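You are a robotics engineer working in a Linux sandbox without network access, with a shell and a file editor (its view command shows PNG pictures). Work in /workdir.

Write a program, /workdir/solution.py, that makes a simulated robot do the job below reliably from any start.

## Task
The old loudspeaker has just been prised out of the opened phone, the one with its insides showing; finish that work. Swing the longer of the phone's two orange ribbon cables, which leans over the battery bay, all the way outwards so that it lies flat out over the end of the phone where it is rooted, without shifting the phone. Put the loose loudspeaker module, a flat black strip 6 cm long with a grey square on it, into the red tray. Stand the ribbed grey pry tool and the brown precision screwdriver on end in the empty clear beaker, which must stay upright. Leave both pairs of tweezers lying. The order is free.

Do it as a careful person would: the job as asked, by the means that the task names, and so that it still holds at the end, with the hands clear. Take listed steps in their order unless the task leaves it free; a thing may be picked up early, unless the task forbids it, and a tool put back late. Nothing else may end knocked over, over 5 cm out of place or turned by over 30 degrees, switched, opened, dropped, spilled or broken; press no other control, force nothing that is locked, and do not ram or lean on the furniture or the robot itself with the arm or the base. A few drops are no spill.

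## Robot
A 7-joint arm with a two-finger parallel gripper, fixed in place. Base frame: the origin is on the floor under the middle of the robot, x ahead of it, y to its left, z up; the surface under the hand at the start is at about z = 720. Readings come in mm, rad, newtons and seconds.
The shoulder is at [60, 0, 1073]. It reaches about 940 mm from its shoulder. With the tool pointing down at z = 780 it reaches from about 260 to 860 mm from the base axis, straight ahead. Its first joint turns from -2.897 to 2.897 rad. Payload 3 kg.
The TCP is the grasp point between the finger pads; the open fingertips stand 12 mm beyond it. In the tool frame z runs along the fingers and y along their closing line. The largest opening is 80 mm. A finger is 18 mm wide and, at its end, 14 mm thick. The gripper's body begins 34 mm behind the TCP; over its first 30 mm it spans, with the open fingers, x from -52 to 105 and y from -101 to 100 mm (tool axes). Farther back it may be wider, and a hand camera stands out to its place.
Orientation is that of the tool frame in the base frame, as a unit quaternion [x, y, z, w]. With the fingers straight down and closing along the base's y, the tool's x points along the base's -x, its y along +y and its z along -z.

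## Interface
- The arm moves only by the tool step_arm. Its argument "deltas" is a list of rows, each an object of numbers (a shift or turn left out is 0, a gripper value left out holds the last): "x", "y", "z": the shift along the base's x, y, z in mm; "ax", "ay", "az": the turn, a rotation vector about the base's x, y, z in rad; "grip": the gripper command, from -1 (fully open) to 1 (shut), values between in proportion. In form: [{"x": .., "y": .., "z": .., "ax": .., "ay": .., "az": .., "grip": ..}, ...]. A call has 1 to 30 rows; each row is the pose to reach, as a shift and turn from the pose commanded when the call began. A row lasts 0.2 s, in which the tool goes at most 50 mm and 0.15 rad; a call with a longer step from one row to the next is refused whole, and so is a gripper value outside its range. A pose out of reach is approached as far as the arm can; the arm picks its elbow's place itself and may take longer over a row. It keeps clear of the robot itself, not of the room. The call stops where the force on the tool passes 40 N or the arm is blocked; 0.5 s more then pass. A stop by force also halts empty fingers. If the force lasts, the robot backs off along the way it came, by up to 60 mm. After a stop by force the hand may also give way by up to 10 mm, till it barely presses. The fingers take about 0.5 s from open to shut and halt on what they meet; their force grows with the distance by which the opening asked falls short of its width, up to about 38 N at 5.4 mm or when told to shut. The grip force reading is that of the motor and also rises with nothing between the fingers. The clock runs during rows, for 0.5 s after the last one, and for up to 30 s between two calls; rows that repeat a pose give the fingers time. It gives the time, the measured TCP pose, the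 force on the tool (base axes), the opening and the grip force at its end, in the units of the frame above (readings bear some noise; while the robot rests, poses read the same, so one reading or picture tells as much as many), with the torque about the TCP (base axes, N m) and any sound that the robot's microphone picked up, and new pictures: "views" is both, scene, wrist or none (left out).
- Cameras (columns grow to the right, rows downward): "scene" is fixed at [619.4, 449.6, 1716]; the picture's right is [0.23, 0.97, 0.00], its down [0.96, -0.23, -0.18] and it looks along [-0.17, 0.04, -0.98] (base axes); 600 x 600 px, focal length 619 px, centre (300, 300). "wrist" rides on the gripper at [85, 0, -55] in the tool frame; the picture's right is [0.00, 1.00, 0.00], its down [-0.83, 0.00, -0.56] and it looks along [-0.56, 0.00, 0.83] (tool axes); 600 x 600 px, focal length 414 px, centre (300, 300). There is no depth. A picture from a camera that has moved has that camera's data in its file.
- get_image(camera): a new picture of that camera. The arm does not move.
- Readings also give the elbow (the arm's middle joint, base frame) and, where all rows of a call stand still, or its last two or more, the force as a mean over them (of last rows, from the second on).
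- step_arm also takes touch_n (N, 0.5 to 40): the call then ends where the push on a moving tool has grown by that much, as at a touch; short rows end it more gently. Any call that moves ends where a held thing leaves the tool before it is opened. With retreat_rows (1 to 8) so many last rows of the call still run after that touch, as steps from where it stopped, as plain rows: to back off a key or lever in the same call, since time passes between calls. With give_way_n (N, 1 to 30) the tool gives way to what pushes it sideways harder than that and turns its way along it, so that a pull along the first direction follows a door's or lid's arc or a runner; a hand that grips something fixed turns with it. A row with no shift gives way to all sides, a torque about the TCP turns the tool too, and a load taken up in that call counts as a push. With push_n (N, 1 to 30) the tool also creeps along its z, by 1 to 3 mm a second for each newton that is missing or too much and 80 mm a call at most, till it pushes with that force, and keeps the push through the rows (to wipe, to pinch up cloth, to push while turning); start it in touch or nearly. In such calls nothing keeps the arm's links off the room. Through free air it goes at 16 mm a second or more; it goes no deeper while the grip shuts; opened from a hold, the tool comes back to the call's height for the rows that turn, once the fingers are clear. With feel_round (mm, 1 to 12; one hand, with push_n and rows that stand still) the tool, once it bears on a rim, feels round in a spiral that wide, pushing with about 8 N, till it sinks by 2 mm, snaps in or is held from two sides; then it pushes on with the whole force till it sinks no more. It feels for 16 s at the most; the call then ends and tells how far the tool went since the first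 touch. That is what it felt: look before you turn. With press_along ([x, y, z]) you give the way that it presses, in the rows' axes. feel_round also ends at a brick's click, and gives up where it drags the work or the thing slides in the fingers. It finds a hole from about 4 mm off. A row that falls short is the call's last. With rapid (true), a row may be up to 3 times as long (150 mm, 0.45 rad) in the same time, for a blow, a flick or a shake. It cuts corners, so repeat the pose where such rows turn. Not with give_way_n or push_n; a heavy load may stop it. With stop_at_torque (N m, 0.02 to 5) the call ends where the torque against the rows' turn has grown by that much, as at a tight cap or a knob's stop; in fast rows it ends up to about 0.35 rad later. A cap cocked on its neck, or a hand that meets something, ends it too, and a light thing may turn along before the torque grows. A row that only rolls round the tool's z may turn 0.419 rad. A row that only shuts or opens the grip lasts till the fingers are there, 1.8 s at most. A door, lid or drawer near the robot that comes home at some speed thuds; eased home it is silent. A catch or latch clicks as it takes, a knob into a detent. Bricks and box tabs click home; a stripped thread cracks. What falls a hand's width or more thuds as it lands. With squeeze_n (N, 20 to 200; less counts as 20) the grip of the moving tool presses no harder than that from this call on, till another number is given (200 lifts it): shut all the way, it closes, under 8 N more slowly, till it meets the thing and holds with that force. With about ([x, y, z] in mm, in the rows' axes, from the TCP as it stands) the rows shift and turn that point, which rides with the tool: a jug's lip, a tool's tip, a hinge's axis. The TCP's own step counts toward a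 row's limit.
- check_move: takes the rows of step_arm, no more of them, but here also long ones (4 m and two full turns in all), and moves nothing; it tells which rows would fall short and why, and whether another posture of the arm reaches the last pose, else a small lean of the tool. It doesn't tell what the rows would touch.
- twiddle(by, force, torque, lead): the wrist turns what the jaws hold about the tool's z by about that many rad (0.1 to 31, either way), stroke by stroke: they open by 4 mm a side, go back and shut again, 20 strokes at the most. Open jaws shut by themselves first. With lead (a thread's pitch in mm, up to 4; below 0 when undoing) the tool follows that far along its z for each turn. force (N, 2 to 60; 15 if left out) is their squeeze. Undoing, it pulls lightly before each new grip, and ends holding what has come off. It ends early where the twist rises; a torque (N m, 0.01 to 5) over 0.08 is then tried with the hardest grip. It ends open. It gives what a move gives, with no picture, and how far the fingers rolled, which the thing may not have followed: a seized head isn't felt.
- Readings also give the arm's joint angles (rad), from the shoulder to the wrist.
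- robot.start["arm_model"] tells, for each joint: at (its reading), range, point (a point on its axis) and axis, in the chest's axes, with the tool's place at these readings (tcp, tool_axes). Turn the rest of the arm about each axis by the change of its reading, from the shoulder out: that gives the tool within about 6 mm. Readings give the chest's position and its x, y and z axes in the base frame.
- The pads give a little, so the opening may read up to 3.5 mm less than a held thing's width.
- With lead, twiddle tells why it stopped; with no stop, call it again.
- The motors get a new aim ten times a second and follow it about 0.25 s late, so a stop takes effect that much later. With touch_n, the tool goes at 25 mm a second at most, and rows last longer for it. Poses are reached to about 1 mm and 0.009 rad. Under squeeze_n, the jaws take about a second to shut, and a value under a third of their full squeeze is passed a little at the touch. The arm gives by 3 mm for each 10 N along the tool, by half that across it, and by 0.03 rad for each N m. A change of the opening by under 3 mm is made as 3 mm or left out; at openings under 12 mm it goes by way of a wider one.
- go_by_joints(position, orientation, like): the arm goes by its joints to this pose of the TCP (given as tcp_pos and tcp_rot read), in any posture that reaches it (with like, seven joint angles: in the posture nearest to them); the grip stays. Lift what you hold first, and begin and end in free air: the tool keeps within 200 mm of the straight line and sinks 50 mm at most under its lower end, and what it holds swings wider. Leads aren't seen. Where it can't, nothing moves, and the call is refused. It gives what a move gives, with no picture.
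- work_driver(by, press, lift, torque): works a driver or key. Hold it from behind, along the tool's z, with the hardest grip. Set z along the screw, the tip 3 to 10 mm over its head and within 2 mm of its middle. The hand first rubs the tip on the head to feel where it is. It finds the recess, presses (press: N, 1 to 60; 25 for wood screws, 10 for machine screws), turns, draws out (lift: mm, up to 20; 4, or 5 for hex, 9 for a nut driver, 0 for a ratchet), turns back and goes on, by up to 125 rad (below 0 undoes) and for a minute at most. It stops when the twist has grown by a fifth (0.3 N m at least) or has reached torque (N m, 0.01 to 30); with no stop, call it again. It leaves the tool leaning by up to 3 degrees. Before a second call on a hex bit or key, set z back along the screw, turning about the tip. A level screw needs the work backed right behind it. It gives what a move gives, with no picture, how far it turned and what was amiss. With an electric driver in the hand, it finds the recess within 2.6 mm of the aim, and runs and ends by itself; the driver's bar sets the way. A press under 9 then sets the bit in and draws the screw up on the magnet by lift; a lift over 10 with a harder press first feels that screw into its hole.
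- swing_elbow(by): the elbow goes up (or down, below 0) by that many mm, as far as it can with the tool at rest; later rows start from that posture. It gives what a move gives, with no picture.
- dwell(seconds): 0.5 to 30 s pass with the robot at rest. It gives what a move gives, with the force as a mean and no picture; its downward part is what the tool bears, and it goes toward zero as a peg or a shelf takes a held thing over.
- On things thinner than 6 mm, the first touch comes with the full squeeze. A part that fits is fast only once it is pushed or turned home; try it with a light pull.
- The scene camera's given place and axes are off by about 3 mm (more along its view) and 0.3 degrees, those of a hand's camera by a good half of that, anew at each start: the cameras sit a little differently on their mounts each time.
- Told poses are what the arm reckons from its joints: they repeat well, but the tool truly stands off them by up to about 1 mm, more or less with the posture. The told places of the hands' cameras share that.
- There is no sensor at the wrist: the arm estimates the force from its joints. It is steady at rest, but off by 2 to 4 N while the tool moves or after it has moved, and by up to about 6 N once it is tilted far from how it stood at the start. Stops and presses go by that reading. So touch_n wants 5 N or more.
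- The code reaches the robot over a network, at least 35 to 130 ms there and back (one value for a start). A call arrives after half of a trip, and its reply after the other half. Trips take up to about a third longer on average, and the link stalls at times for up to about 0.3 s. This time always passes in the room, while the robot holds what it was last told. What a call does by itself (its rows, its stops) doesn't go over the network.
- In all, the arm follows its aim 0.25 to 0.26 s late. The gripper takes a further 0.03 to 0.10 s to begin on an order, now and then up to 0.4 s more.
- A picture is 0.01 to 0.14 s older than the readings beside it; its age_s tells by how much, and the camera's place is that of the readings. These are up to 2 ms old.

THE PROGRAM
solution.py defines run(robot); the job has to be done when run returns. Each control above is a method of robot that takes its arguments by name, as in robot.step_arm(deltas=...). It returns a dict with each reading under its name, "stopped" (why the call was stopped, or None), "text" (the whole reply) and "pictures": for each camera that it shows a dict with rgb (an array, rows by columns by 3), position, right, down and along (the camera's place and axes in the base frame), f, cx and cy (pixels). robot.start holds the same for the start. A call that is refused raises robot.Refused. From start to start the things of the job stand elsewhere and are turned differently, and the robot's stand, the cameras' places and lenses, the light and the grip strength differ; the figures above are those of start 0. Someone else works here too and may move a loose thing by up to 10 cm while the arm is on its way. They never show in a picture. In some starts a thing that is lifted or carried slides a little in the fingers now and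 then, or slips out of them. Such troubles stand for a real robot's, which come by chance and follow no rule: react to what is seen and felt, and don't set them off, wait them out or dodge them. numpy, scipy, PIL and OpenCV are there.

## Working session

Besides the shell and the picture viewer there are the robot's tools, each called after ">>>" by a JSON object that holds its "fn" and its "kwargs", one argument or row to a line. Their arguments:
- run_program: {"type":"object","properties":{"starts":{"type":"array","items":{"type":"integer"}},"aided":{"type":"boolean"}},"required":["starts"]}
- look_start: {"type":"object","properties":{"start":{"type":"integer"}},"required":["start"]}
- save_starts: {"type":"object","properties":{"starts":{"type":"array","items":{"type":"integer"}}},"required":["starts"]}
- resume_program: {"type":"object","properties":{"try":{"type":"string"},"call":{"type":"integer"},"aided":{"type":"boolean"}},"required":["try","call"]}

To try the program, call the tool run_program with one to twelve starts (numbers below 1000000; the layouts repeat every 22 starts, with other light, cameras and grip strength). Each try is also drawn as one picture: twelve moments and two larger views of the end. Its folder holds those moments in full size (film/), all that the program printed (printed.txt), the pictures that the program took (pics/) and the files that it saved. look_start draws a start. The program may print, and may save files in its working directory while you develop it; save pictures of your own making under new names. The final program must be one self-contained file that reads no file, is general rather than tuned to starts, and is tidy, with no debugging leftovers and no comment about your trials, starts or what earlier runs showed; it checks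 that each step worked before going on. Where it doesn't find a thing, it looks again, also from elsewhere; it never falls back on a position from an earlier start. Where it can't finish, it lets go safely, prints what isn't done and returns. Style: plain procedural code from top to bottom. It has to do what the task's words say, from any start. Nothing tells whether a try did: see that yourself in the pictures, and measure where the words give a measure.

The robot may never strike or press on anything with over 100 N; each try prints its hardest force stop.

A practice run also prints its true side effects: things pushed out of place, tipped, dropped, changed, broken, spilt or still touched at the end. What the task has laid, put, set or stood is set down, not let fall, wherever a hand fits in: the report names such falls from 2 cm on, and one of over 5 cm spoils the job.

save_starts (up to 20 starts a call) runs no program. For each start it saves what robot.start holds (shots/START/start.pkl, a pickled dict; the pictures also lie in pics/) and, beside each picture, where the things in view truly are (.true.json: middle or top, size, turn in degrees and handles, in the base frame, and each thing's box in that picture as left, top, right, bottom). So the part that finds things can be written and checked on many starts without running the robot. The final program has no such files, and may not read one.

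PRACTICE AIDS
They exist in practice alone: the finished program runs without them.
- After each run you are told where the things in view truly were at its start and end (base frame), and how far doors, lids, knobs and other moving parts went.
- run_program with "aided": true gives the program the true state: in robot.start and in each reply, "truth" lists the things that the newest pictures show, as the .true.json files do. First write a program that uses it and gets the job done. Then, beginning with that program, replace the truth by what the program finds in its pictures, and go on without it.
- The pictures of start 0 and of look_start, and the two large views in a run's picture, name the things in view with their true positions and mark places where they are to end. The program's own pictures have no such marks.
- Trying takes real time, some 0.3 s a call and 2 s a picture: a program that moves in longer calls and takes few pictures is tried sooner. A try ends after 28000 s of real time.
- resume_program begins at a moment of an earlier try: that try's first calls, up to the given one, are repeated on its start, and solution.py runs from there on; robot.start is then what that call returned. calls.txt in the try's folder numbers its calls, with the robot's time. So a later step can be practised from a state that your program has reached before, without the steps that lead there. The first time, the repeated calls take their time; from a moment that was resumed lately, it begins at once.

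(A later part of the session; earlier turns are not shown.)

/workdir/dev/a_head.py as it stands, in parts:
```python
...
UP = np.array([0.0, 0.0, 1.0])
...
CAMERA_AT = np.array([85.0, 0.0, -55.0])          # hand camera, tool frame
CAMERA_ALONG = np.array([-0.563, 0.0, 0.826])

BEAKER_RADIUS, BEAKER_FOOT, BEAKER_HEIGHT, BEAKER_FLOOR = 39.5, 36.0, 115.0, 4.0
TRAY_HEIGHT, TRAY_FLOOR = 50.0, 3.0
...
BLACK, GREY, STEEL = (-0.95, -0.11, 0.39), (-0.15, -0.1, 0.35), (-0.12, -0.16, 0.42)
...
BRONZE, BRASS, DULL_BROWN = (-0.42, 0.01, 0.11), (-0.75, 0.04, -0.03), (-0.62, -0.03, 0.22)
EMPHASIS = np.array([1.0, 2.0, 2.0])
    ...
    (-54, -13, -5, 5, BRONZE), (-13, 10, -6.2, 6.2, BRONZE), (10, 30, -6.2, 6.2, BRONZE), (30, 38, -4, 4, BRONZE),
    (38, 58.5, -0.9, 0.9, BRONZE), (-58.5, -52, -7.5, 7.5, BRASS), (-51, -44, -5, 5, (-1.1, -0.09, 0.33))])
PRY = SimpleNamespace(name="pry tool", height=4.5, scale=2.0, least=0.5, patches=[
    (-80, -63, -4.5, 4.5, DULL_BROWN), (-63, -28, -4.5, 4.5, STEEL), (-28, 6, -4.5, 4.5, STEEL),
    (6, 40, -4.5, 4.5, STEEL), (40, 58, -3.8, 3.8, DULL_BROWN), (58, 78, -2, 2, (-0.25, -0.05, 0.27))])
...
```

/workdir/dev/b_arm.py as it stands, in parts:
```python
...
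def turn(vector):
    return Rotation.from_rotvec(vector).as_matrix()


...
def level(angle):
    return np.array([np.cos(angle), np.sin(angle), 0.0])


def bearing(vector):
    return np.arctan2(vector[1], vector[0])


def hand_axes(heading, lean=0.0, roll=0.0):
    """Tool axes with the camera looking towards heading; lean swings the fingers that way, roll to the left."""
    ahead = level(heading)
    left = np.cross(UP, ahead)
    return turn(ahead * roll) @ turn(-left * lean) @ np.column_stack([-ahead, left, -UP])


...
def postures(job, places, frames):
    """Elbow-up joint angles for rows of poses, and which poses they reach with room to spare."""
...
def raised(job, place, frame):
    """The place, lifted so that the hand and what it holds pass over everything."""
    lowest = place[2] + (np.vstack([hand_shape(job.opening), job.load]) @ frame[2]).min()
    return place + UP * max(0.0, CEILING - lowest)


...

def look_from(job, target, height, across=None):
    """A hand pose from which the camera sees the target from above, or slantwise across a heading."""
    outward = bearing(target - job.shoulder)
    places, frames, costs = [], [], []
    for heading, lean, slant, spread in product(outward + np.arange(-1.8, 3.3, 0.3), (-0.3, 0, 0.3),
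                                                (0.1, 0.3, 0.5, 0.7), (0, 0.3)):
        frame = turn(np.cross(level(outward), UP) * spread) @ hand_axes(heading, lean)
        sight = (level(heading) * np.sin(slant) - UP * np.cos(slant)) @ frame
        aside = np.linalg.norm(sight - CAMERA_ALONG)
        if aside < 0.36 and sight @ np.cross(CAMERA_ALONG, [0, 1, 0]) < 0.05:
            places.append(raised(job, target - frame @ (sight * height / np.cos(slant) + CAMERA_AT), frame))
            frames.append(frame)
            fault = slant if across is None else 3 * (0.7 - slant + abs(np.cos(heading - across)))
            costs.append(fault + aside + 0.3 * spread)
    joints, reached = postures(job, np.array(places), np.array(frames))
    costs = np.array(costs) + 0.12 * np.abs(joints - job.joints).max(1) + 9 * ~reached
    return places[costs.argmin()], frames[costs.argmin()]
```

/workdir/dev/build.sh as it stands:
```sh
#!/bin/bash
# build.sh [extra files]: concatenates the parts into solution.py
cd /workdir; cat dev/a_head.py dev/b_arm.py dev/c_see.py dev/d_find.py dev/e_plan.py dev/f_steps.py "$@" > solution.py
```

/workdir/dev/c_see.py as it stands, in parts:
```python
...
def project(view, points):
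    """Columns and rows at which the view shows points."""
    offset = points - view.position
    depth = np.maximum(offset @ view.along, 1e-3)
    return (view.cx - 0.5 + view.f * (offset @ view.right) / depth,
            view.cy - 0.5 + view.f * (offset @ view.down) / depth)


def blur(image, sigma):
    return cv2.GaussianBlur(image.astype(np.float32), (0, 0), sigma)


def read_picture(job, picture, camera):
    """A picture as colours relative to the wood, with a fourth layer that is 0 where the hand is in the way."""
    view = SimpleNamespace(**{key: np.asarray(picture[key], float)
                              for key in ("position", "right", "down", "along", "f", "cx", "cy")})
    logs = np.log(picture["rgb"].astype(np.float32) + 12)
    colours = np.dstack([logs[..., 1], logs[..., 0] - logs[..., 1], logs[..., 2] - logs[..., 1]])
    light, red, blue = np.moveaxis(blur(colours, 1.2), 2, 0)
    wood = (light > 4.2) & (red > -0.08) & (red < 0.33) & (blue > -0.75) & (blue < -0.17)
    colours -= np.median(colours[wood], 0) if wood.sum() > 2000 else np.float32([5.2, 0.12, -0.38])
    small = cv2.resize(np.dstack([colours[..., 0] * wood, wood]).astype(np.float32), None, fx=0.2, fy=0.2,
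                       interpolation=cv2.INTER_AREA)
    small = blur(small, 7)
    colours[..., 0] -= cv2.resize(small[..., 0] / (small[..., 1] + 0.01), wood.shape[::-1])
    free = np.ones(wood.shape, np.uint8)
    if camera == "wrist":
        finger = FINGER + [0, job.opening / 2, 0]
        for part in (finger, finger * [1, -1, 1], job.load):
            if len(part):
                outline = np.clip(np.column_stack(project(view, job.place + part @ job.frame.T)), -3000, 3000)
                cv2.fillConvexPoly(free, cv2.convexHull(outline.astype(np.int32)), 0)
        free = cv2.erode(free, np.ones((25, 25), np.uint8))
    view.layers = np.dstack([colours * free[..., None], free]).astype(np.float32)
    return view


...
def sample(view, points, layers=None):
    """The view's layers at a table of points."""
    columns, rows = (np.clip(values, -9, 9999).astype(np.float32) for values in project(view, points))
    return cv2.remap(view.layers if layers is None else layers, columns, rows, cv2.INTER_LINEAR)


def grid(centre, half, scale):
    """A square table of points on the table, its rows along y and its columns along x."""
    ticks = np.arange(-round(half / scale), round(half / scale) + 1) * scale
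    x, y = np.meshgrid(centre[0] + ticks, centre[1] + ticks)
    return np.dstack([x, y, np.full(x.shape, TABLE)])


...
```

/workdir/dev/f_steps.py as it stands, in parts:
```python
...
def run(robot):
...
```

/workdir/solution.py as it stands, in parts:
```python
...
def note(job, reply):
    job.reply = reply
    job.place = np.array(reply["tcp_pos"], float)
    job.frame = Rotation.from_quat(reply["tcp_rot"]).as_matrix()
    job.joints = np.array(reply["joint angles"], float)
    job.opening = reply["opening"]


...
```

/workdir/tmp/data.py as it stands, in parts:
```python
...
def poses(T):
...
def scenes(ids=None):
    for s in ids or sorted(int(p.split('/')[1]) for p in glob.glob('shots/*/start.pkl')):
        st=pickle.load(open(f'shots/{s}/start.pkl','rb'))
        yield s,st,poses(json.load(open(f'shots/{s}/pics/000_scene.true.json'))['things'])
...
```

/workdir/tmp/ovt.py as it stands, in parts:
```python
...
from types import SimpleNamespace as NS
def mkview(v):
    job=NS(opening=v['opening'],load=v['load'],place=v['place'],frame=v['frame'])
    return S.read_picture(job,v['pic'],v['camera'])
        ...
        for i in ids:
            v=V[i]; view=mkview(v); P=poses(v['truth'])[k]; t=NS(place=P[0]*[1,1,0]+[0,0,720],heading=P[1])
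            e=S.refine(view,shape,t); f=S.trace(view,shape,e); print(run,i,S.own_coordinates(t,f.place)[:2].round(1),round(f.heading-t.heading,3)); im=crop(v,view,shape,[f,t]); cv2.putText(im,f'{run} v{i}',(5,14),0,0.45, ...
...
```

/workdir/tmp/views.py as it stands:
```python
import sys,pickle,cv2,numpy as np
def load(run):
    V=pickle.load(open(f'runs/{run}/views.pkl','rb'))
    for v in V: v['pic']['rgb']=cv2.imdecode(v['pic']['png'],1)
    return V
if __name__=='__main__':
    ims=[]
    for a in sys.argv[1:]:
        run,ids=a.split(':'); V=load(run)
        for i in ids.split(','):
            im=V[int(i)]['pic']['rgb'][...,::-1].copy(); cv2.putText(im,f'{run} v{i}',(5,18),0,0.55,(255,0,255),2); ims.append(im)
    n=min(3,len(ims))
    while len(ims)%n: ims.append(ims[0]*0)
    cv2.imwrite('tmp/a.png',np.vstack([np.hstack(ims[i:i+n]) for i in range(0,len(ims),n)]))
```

View /workdir/tmp/a.png

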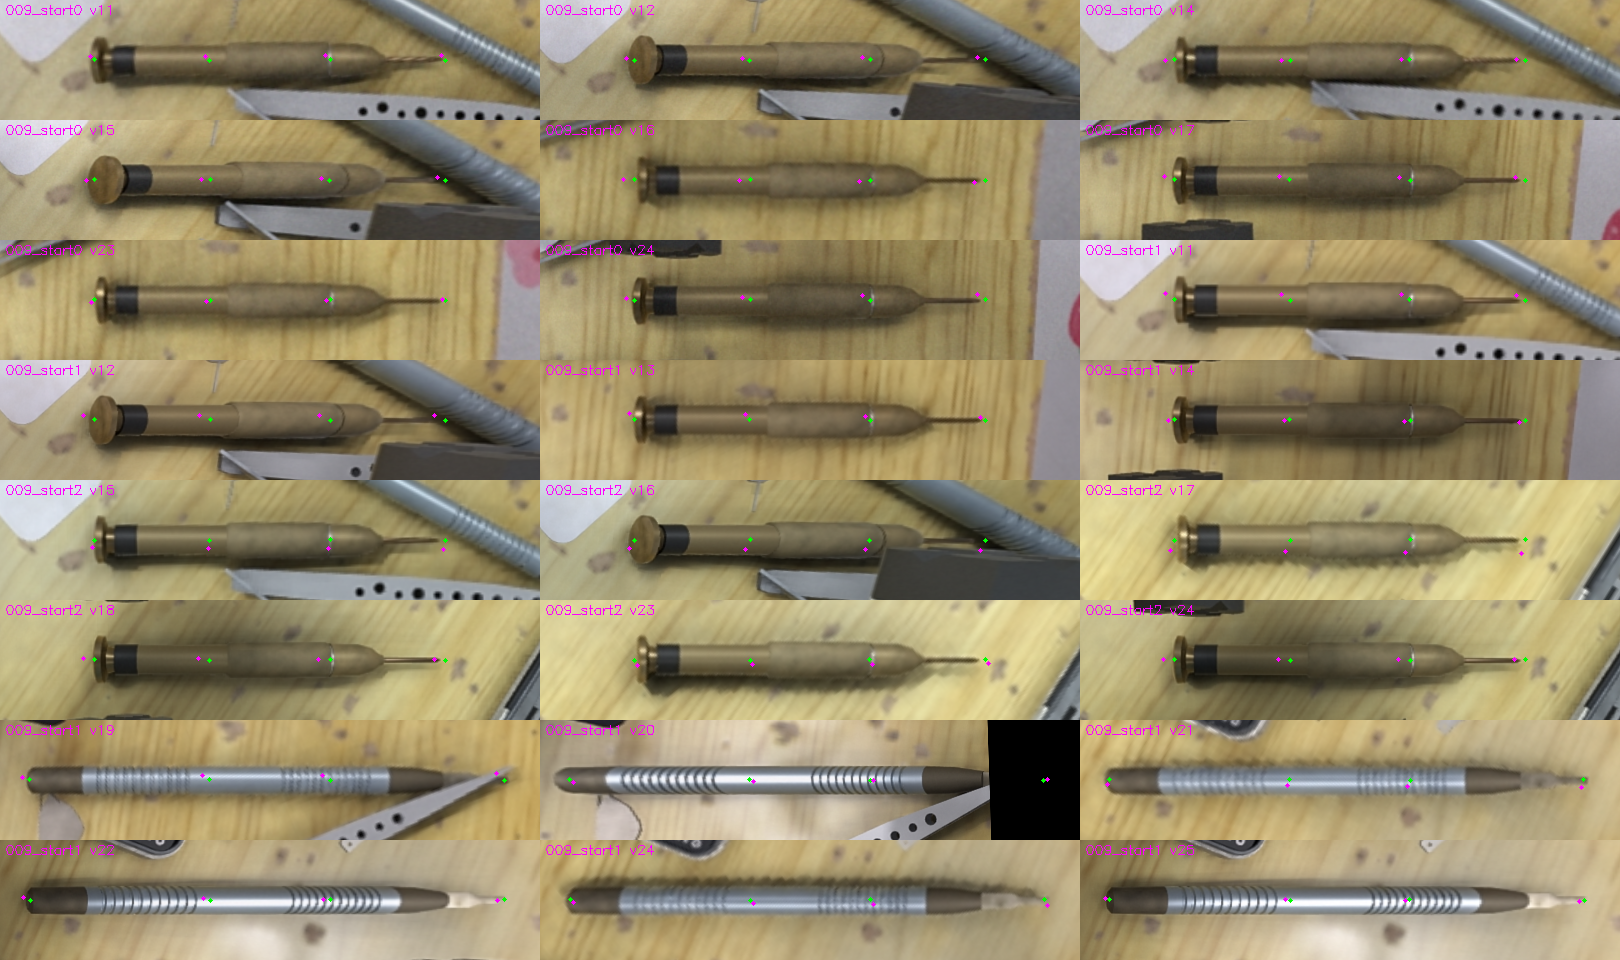

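```bash
cd /workdir && python3 - <<'EOF'
import sys; sys.path.insert(0,'tmp')
import pickle,cv2,numpy as np
ims=[]
for s in (0,1,2,7,11,30):
    st=pickle.load(open(f'shots/{s}/start.pkl','rb')); p=st['pictures']['wrist']; print(s,p['f'],p['cx'],p['cy'],st['opening'])
    ims.append(cv2.resize(p['rgb'][380:,:,::-1],None,fx=1.5,fy=1.5))
cv2.imwrite('tmp/a.png',np.vstack([np.hstack(ims[i:i+2]) for i in (0,2,4)]))
EOF
```

```text
0 414.5 300.0 300.0 80.0
1 414.5 300.0 300.0 79.9
2 414.5 300.0 300.0 79.9
7 414.5 300.0 300.0 80.1
11 414.5 300.0 300.0 80.1
30 414.5 300.0 300.0 80.0
```

View /workdir/tmp/a.png

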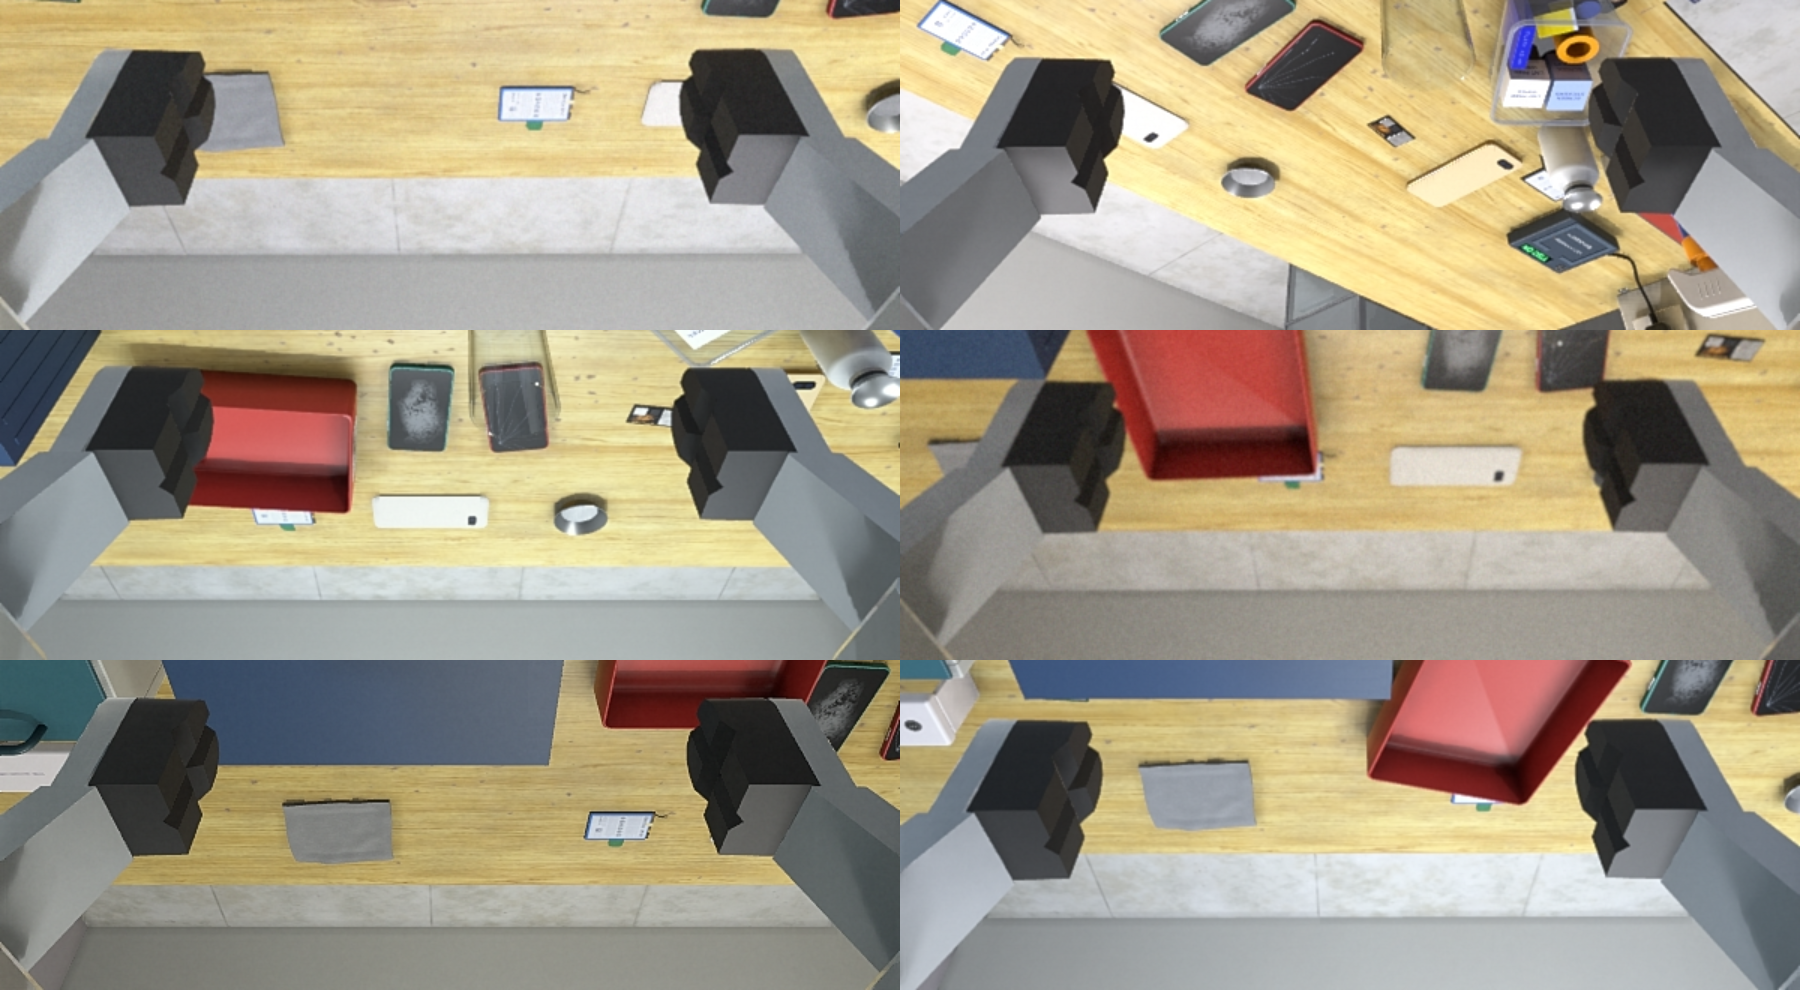

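```bash
cd /workdir && python3 - <<'EOF'
p='dev/c_see.py'; s=open(p).read()
s=s.replace('''    if camera == "wrist":
        finger''','''    if camera == "wrist":
        view.position = view.position + job.frame @ job.camera_error
        finger''')
s=s.replace('''def grid(centre, half, scale):''','''def camera_error(job, picture):
    """How far the hand camera sits off its told place (tool frame), judged by the edges of the black pads."""
    view = read_picture(job, picture, "wrist")
    light = blur(np.log(picture["rgb"].mean(2) + 12), 1.0)
    errors = np.array(list(product(np.arange(-7, 7.1, 0.5), repeat=3)))
    shades = []
    for margin in (0.6, -0.6):
        back, tip, root = PAD_FACE[0] + margin, PAD_FACE[1] + margin, PAD_FACE[2] - margin
        rim = np.vstack([np.linspace((9, back, -3), (9, back, 9), 12), np.linspace((9, 1, tip), (9, 8, tip), 6),
                         np.linspace((9, 4, root), (9, 8, root), 4)]) + [0, job.opening / 2, 0]
        rim = np.vstack([rim, rim * [1, -1, 1]])
        shades.append(sample(view, job.place + (rim - errors[:, None]) @ job.frame.T, light))
    scores = np.minimum(shades[0] - shades[1], 0.8).mean(1)
    return errors[scores > 0.96 * scores.max()].mean(0)


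def grid(centre, half, scale):''')
open(p,'w').write(s)
p='dev/a_head.py'; s=open(p).read()
s=s.replace('''CAMERA_ALONG = np.array([-0.563, 0.0, 0.826])
''','''CAMERA_ALONG = np.array([-0.563, 0.0, 0.826])
PAD_FACE = (9.0, 10.5, -5.0)                      # the side of a pad that this camera sees: its back, tip and root
''')
s=s.replace("(-58.5, -52, -7.5, 7.5, BRASS), (-51, -44, -5, 5, (-1.1, -0.09, 0.33))","(-58.5, -52, -7.5, 7.5, BRASS), (-50, -43, -5, 5, (-1.1, -0.09, 0.33))")
open(p,'w').write(s)
EOF
dev/build.sh; cat > tmp/cal.py <<'EOF'
import sys; sys.path.insert(0,'tmp'); sys.path.insert(0,'.')
from data import *
import solution as S, cv2
from types import SimpleNamespace as NS
np.set_printoptions(precision=2,suppress=True,linewidth=200)
if len(sys.argv)>1: S.PAD_FACE=eval(sys.argv[1])
E=[];ims=[]
for s,st,P in scenes():
    job=NS(load=np.zeros((0,3)),camera_error=np.zeros(3)); S.note(job,st); pic=st['pictures']['wrist']
    e=S.camera_error(job,pic); E.append(e); job.camera_error=e
    if s<6:
        v=S.read_picture(job,pic,'wrist'); im=cv2.resize(pic['rgb'][...,::-1],None,fx=4,fy=4,interpolation=cv2.INTER_CUBIC)
        b,t,r=S.PAD_FACE
        for sg in(1,-1):
            q=np.array([(9,sg*(40+y),z) for y,z in((0,t),(b,t),(b,r),(0,r))]); c,rr=S.project(v,job.place+q@job.frame.T)
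            cv2.polylines(im,[np.int32(np.c_[c+.5,rr+.5]*4)],True,(0,255,0),1)
        ims.append(np.hstack([im[1560:2000,180:620],im[1560:2000,1780:2220]]))
E=np.array(E); print(E[:8]); print(E.mean(0),E.std(0),np.abs(E).max(0))
cv2.imwrite('tmp/a.png',np.vstack([np.hstack(ims[i:i+2]) for i in (0,2,4)]))
EOF
python3 tmp/cal.py
```

```text
[[-0.67  0.83  0.67]
 [ 0.   -0.67  1.17]
 [ 0.6   1.5  -0.9 ]
 [-1.   -1.    3.5 ]
 [-1.33 -0.75  2.17]
 [-1.75 -1.5   2.75]
 [-0.33 -1.5   2.17]
 [ 1.5  -1.75 -1.  ]]
[ 0.06 -0.27  1.3 ] [1.67 1.53 2.05] [6.2 3.5 5. ]
```

View /workdir/tmp/a.png

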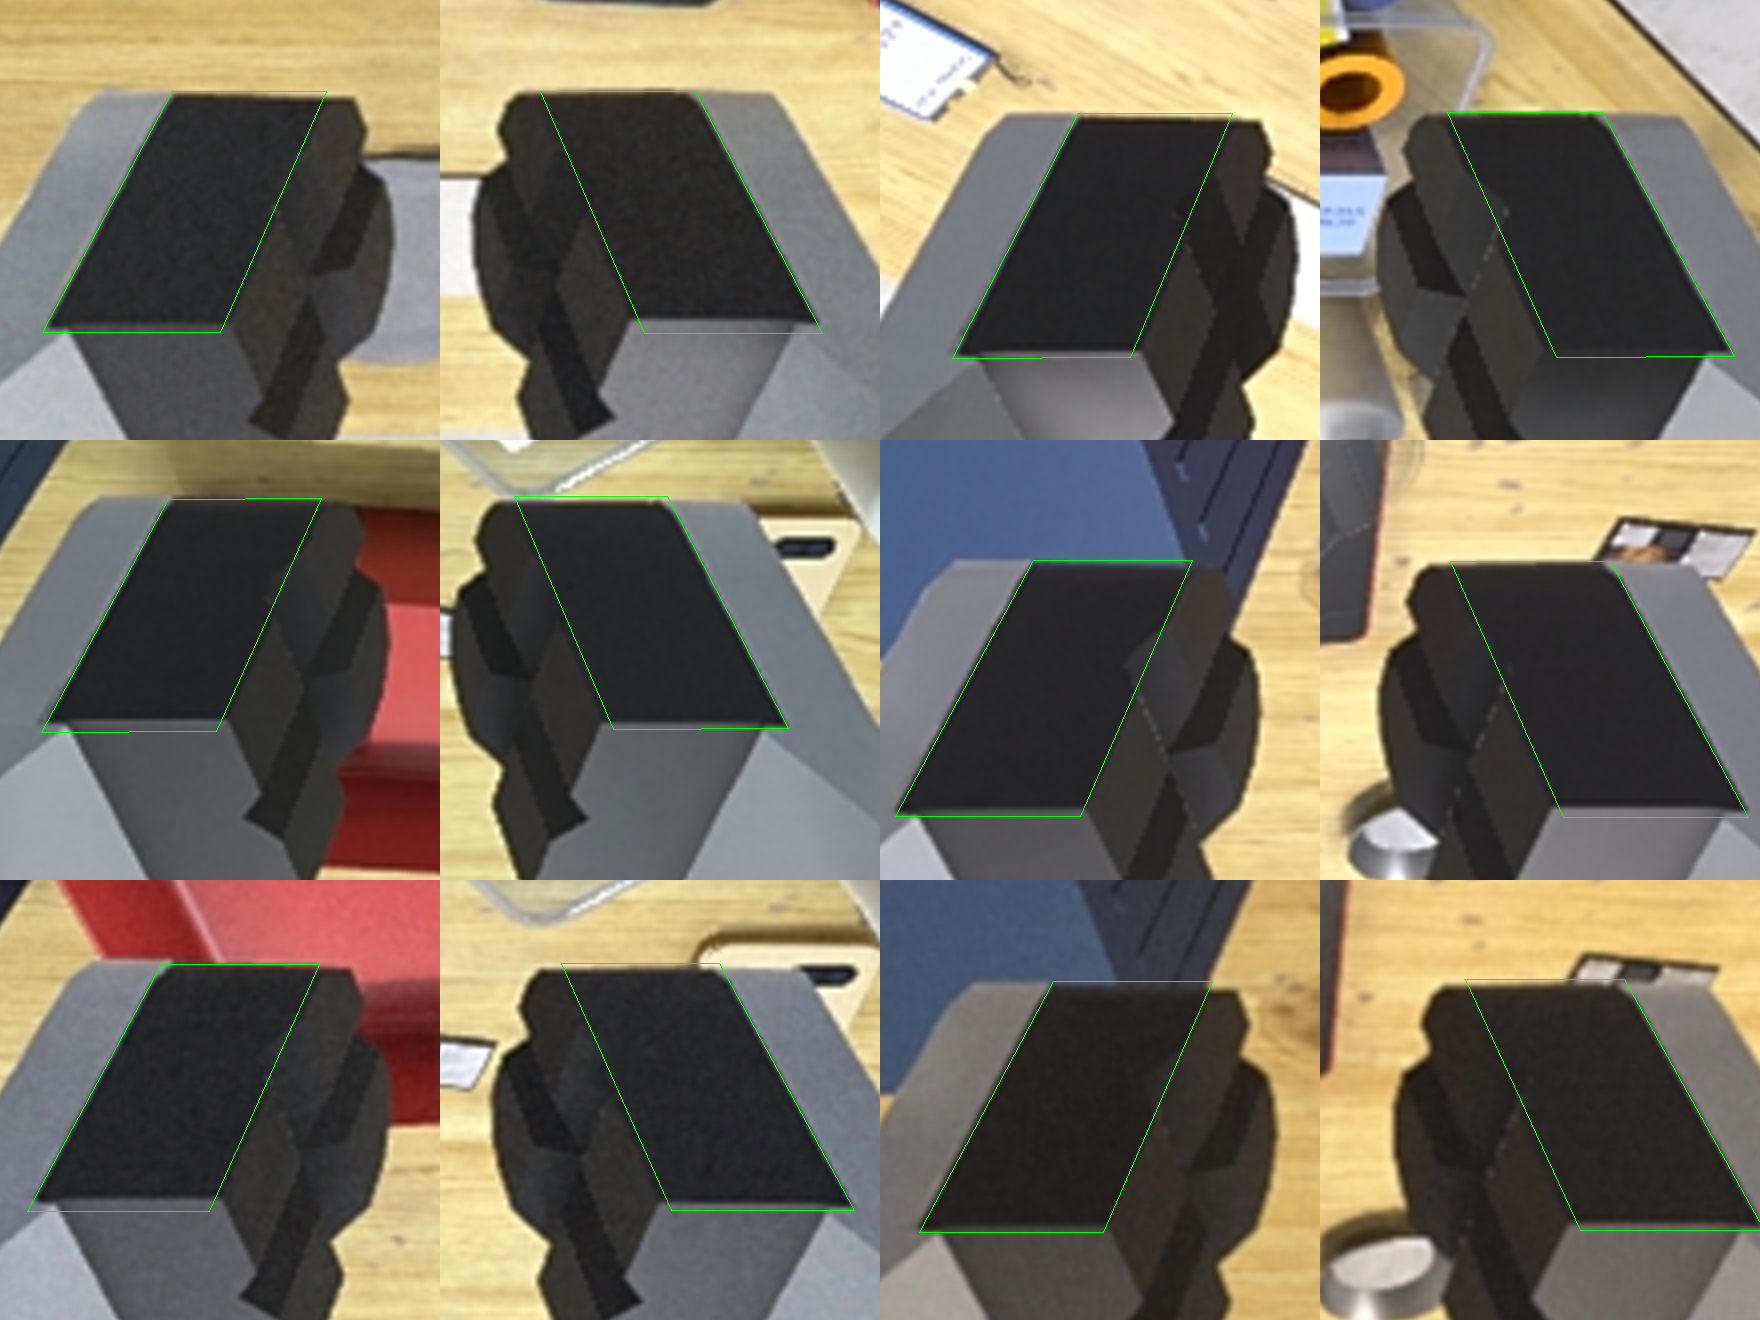

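```bash
cd /workdir && sed -i 's/^PAD_FACE = (9.0, 10.5, -5.0)/PAD_FACE = (9.0, 9.2, -5.9) /' dev/a_head.py && dev/build.sh && python3 tmp/cal.py | tail -1 && python3 - <<'EOF'
p='tmp/ovt.py'; s=open(p).read()
s=s.replace('''def mkview(v):
    job=NS(opening=v['opening'],load=v['load'],place=v['place'],frame=v['frame'])''','''import pickle,functools
@functools.lru_cache(None)
def camerr(s):
    st=pickle.load(open(f'shots/{s}/start.pkl','rb')); job=NS(load=np.zeros((0,3)),camera_error=np.zeros(3)); S.note(job,st)
    return S.camera_error(job,st['pictures']['wrist'])
def mkview(v,run=None):
    job=NS(opening=v['opening'],load=v['load'],place=v['place'],frame=v['frame'],camera_error=v['camera_error'] if 'camera_error' in v else camerr(int(run.split('start')[1])))''').replace("view=mkview(v)","view=mkview(v,run)")
open(p,'w').write(s)
EOF
python3 tmp/ovt.py | paste - - -
```

```text
[ 0.09 -0.27  0.22] [1.68 1.52 2.04] [6.29 3.5  4.25]
009_start0 11 [-0.8  0.6] 0.004	009_start0 12 [2.3 1.7] 0.005	009_start0 14 [2.6 1.1] 0.003
009_start0 15 [2.6 1.3] 0.007	009_start0 16 [2.9 1. ] -0.009	009_start0 17 [1.6 0.3] -0.002
009_start0 23 [1.7 0.2] 0.016	009_start0 24 [0.5 0.4] 0.005	009_start1 11 [1.7 1.1] -0.003
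009_start1 12 [2.7 0.7] -0.001	009_start1 13 [1.4 1. ] -0.013	009_start1 14 [1.5 0.3] -0.004
009_start2 15 [-0.6 -1.4] -0.005	009_start2 16 [ 0.8 -1.5] -0.001	009_start2 17 [-0.1 -2.5] -0.005
009_start2 18 [ 1.7 -1.3] -0.001	009_start2 23 [-0.7 -0.9] 0.003	009_start2 24 [ 1.5 -1.5] 0.0
009_start1 19 [2.2 1. ] 0.007	009_start1 20 [-0.7  0.4] 0.006	009_start1 21 [ 0.4 -1.2] -0.007
009_start1 22 [ 1.9 -0.4] -0.007	009_start1 24 [-0.5 -0.9] -0.006	009_start1 25 [ 1.3 -0.7] -0.006
```

```bash
cd /workdir && grep -E "search beaker v[0-9]+ wrist|done|! " runs/009_start0/log.txt | tail -8 | cut -c1-120; grep -E "lower|plan|confirm|! |truth" runs/009_start2/log.txt | tail -22 | cut -c1-150; python3 tmp/views.py 009_start2:4,8 009_start0:4 009_start1:4,17 009_start0:-1
```

```text
  360   search beaker v36 wrist 0.30 [435.5 273.2] 0 err [188.5 297.8]
  362   search beaker v37 wrist 0.31 [547.  141.4] 0 err [ 77.  429.6]
  387 recover done cpu 100
  393 survey done cpu 109
  481   search beaker v43 wrist 0.24 [673.4 630.1] 0 err [-49.4 -59.1]
  487   search beaker v44 wrist 0.53 [620.7 569.7] 0 err [3.3 1.3]
  509   search beaker v45 wrist 0.90 [622.6 570.1] 0 err [1.4 0.9]
  509 stand_tool done cpu 134
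  408   lower 1.4 touch [0.8, -1.3, 1.1]
  415     truth precision screwdriver ([601.0, 507.0, 927.0], -30.0, 43, None) [893.0, 960.0]
  417     truth precision screwdriver ([607.0, 557.0, 926.0], -40.0, 43, None) [893.0, 960.0]
  425     truth precision screwdriver ([646.0, 481.0, 927.0], -30.0, 42, None) [893.0, 960.0]
  430     truth precision screwdriver ([446.0, 735.0, 947.0], 42.0, 68, None) [894.0, 999.0]
  442   lower -0.1 touch [1.3, -0.2, 0.4]
  454     truth precision screwdriver ([500.0, 364.0, 726.0], -34.0, 30, None) [717.0, 736.0]
  484   confirm pry tool v38 0.82 [ 3.3 -0.8] -0.003 err [-1.9  3. ]
  490   lower 1.9 touch [0.9, 0.3, -0.1]
  496   plan 1.1 [11.2 17.6 96.6 85.1  3.4] z [  9  11 -99] roll -0.14 [534.4 379.7 736.8] {'opening': 23.0}
  507   lower -0.2 touch [-1.1, -0.7, 1.3]
  514     truth ribbed pry tool ([532.0, 382.0, 725.0], 141.0, 2, None) [720.0, 730.0]
  527   confirm pry tool v40 0.75 [2.2 4. ] 0.001 err [-2.7 -0.6]
  531   lower 10.3 free [0.8, -0.2, 7.1]
  531   ! stand_tool the fingers met something above the table
  539     truth precision screwdriver ([502.0, 367.0, 726.0], -38.0, 2, None) [719.0, 734.0]
  568   confirm pry tool v43 0.75 [3.6 2.7] 0.001 err [-3.1 -0.4]
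  573   lower 10.6 touch [1.9, -1.1, 1.8]
  573   ! stand_tool the fingers met something above the table
  608   confirm pry tool v46 0.75 [4.7 2.1] 0.001 err [-3.8 -0.4]
  614   lower 8.0 touch [1.4, -1.2, 2.1]
  614   ! stand_tool the fingers met something above the table
```

View /workdir/tmp/a.png

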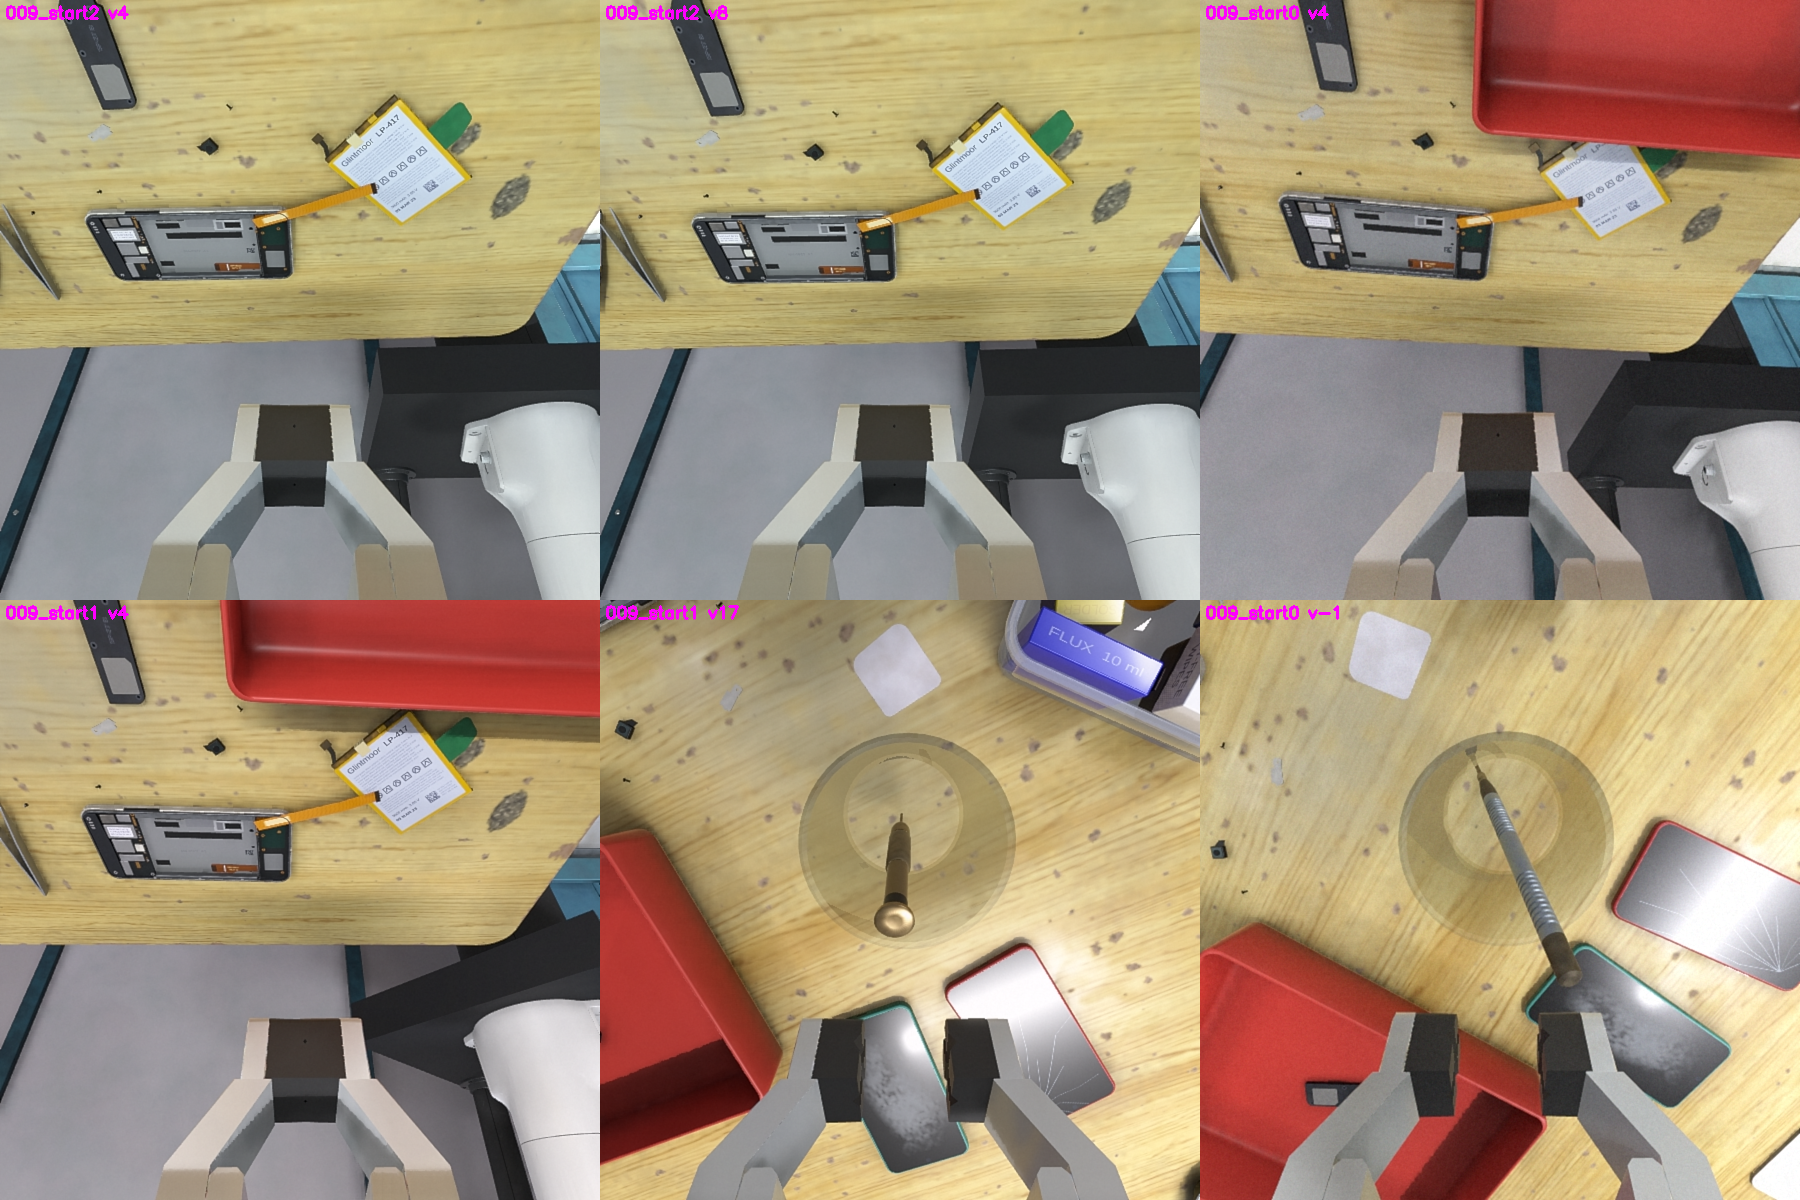

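```bash
cd /workdir && python3 - <<'EOF'
import re
p='dev/b_arm.py'; s=open(p).read()
i=s.index('def look_from')
s=s[:i]+'''def look_from(job, target, height, across=None, rolls=(0.0,)):
    """A hand pose from which the camera sees the target from above, or slantwise across a heading.

    A roll puts the target to one side of the picture, clear of a held tool.
    """
    outward = bearing(target - job.shoulder)
    places, frames, costs = [], [], []
    for heading, lean, slant, spread, roll in product(outward + np.arange(-1.8, 3.3, 0.3), (-0.3, 0, 0.3),
                                                      (0.1, 0.3, 0.5, 0.7), (0, 0.3), rolls):
        frame = turn(np.cross(level(outward), UP) * spread) @ hand_axes(heading, lean, roll)
        sight = (level(heading) * np.sin(slant) - UP * np.cos(slant)) @ frame
        aside = np.linalg.norm(sight - CAMERA_ALONG + [0, roll, 0])
        if aside < 0.36 and sight @ np.cross(CAMERA_ALONG, [0, 1, 0]) < 0.05 and abs(sight[1] + roll) < 0.36 - 0.8 * abs(roll):
            places.append(raised(job, target - frame @ (sight * height / np.cos(slant) + CAMERA_AT), frame))
            frames.append(frame)
            fault = slant if across is None else 3 * (0.7 - slant + abs(np.cos(heading - across)))
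            costs.append(fault + aside + 0.3 * spread)
    joints, reached = postures(job, np.array(places), np.array(frames))
    costs = np.array(costs) + 0.12 * np.abs(joints - job.joints).max(1) + 9 * ~reached
    return (places[costs.argmin()], frames[costs.argmin()]) if reached.any() else None
'''
open(p,'w').write(s)

p='dev/c_see.py'; s=open(p).read()
s=s.rstrip('\n')+'''


def standing(view, shape, beaker):
    """The best match for a tool on end in the beaker: points along its axis, and how clearly it shows."""
    feet = grid(beaker.place, 33, 4.0).reshape(-1, 3)
    feet = feet[np.linalg.norm(feet - beaker.place, axis=1) < 34] + BEAKER_FLOOR * UP
    rests = np.array([beaker.place + radius * level(angle) + 108 * UP
                      for radius, angle in product((24, 32), np.arange(0, 2 * np.pi, 0.08))])
    ways = (rests[:, None] - feet).reshape(-1, 3)
    ways /= np.linalg.norm(ways, axis=1, keepdims=True)
    rises = np.arange(42, 105, 4.0)
    axes = np.tile(feet, (len(rests), 1))[:, None] + ways[:, None] * rises[:, None]
    sides = np.cross(ways[:, None], axes - view.position)
    sides *= (0.5 + shape.width / 2) / np.linalg.norm(sides, axis=2, keepdims=True)
    smooth = blur(view.layers[..., :3] * EMPHASIS, 2.0)
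    middle = sample(view, axes, smooth)
    wanted = (STEEL if shape is PRY else BRONZE) * EMPHASIS
    fitting = np.exp(-((middle - wanted) ** 2 * [1, 4, 6]).sum(2))
    left, right = (np.linalg.norm(sample(view, axes + 0.6 * way * sides, smooth)
                                  - sample(view, axes + 1.5 * way * sides, smooth), axis=2) for way in (1, -1))
    scores = (fitting * np.minimum(np.minimum(left, right) / 0.3, 1)).mean(1)
    return SimpleNamespace(axis=axes[scores.argmax()], score=scores.max())
'''
open(p,'w').write(s)
EOF
dev/build.sh; cat > tmp/st.py <<'EOF'
import sys; sys.path.insert(0,'tmp'); sys.path.insert(0,'.')
from ovt import *
import time
ims=[]
for run,i in (('009_start1',17),('009_start0',45),('009_start0',1),('009_start1',1),('009_start2',1),('009_start1',21)):
    v=load(run)[i]; view=mkview(v,run); b=NS(place=poses(v['truth'])['beaker'][0]*[1,1,0]+[0,0,720]); im=v['pic']['rgb'][...,::-1].copy()
    t=time.time()
    for sh,col in((S.DRIVER,(0,0,255)),(S.PRY,(255,0,0))):
        r=S.standing(view,sh,b); print(run,i,sh.name,round(r.score,2),end=' | ')
        for c,rr in zip(*S.project(view,r.axis)): cv2.circle(im,(int(c),int(rr)),1,col,-1)
    print(time.time()-t); ims.append(im[50:450,100:500])
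cv2.imwrite('tmp/a.png',np.vstack([np.hstack(ims[i:i+3]) for i in (0,3)]))
EOF
python3 tmp/st.py
```

```text
Traceback (most recent call last):
  File "/workdir/tmp/st.py", line 9, in <module>
    r=S.standing(view,sh,b); print(run,i,sh.name,round(r.score,2),end=' | ')
  File "/workdir/solution.py", line 526, in standing
    middle = sample(view, axes, smooth)
  File "/workdir/solution.py", line 296, in sample
    return cv2.remap(view.layers if layers is None else layers, columns, rows, cv2.INTER_LINEAR)
           ~~~~~~~~~^^^^^^^^^^^^^^^^^^^^^^^^^^^^^^^^^^^^^^^^^^^^^^^^^^^^^^^^^^^^^^^^^^^^^^^^^^^^
cv2.error: OpenCV(4.12.0) /io/opencv/modules/imgproc/src/imgwarp.cpp:1713: error: (-215:Assertion failed) dst.cols < SHRT_MAX && dst.rows < SHRT_MAX && src.cols < SHRT_MAX && src.rows < SHRT_MAX in function 'remap'
```

View /workdir/tmp/a.png

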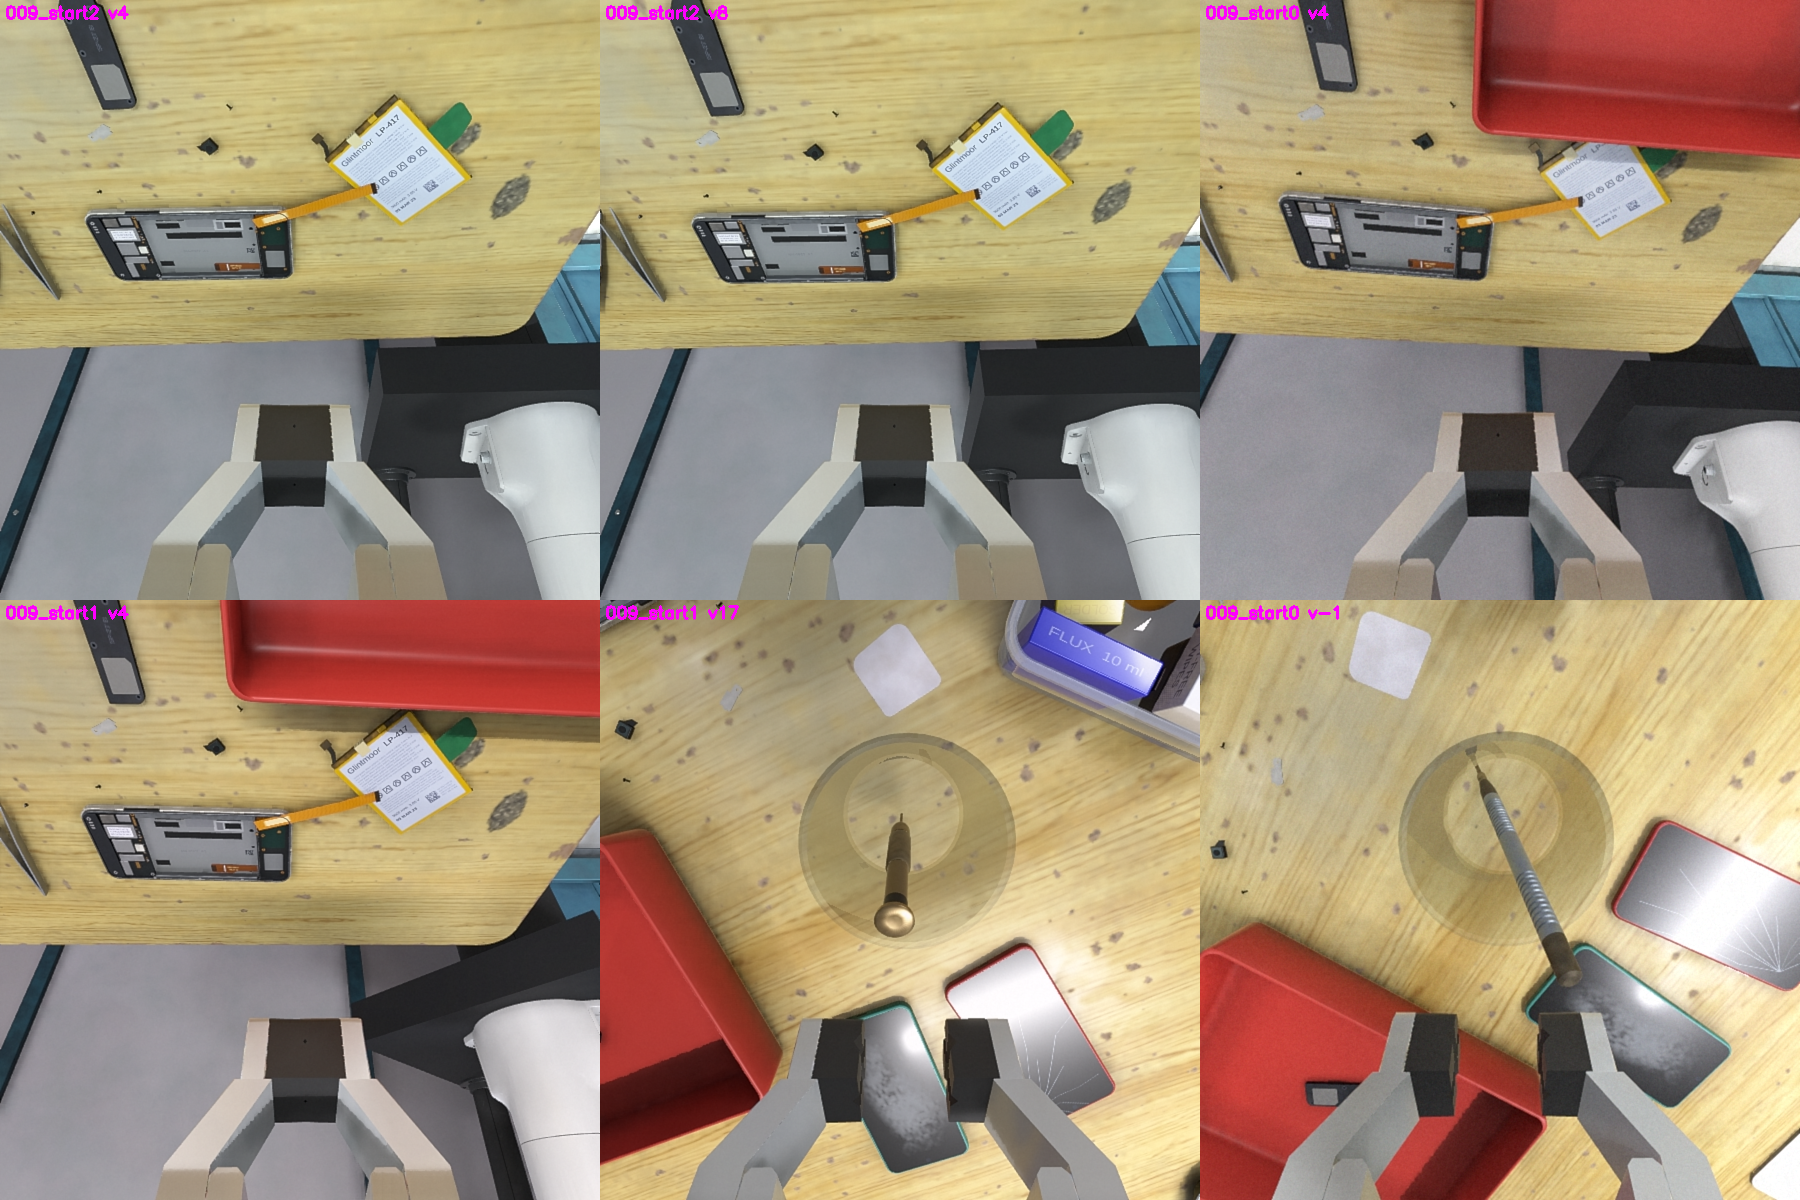

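```bash
cd /workdir && sed -i 's/feet = grid(beaker.place, 33, 4.0)/feet = grid(beaker.place, 35, 5.0)/; s/np.arange(0, 2 \* np.pi, 0.08))\])/np.arange(0, 2 * np.pi, 0.07))])/' dev/c_see.py && dev/build.sh && python3 tmp/st.py
```

```text
009_start1 17 screwdriver 0.62 | 009_start1 17 pry tool 0.03 | 0.67275071144104
009_start0 45 screwdriver 0.74 | 009_start0 45 pry tool 0.92 | 0.6764826774597168
009_start0 1 screwdriver 0.42 | 009_start0 1 pry tool 0.02 | 0.7188575267791748
009_start1 1 screwdriver 0.39 | 009_start1 1 pry tool 0.24 | 0.6643767356872559
009_start2 1 screwdriver 0.44 | 009_start2 1 pry tool 0.14 | 0.6752924919128418
009_start1 21 screwdriver 0.7 | 009_start1 21 pry tool 0.05 | 0.6646969318389893
```

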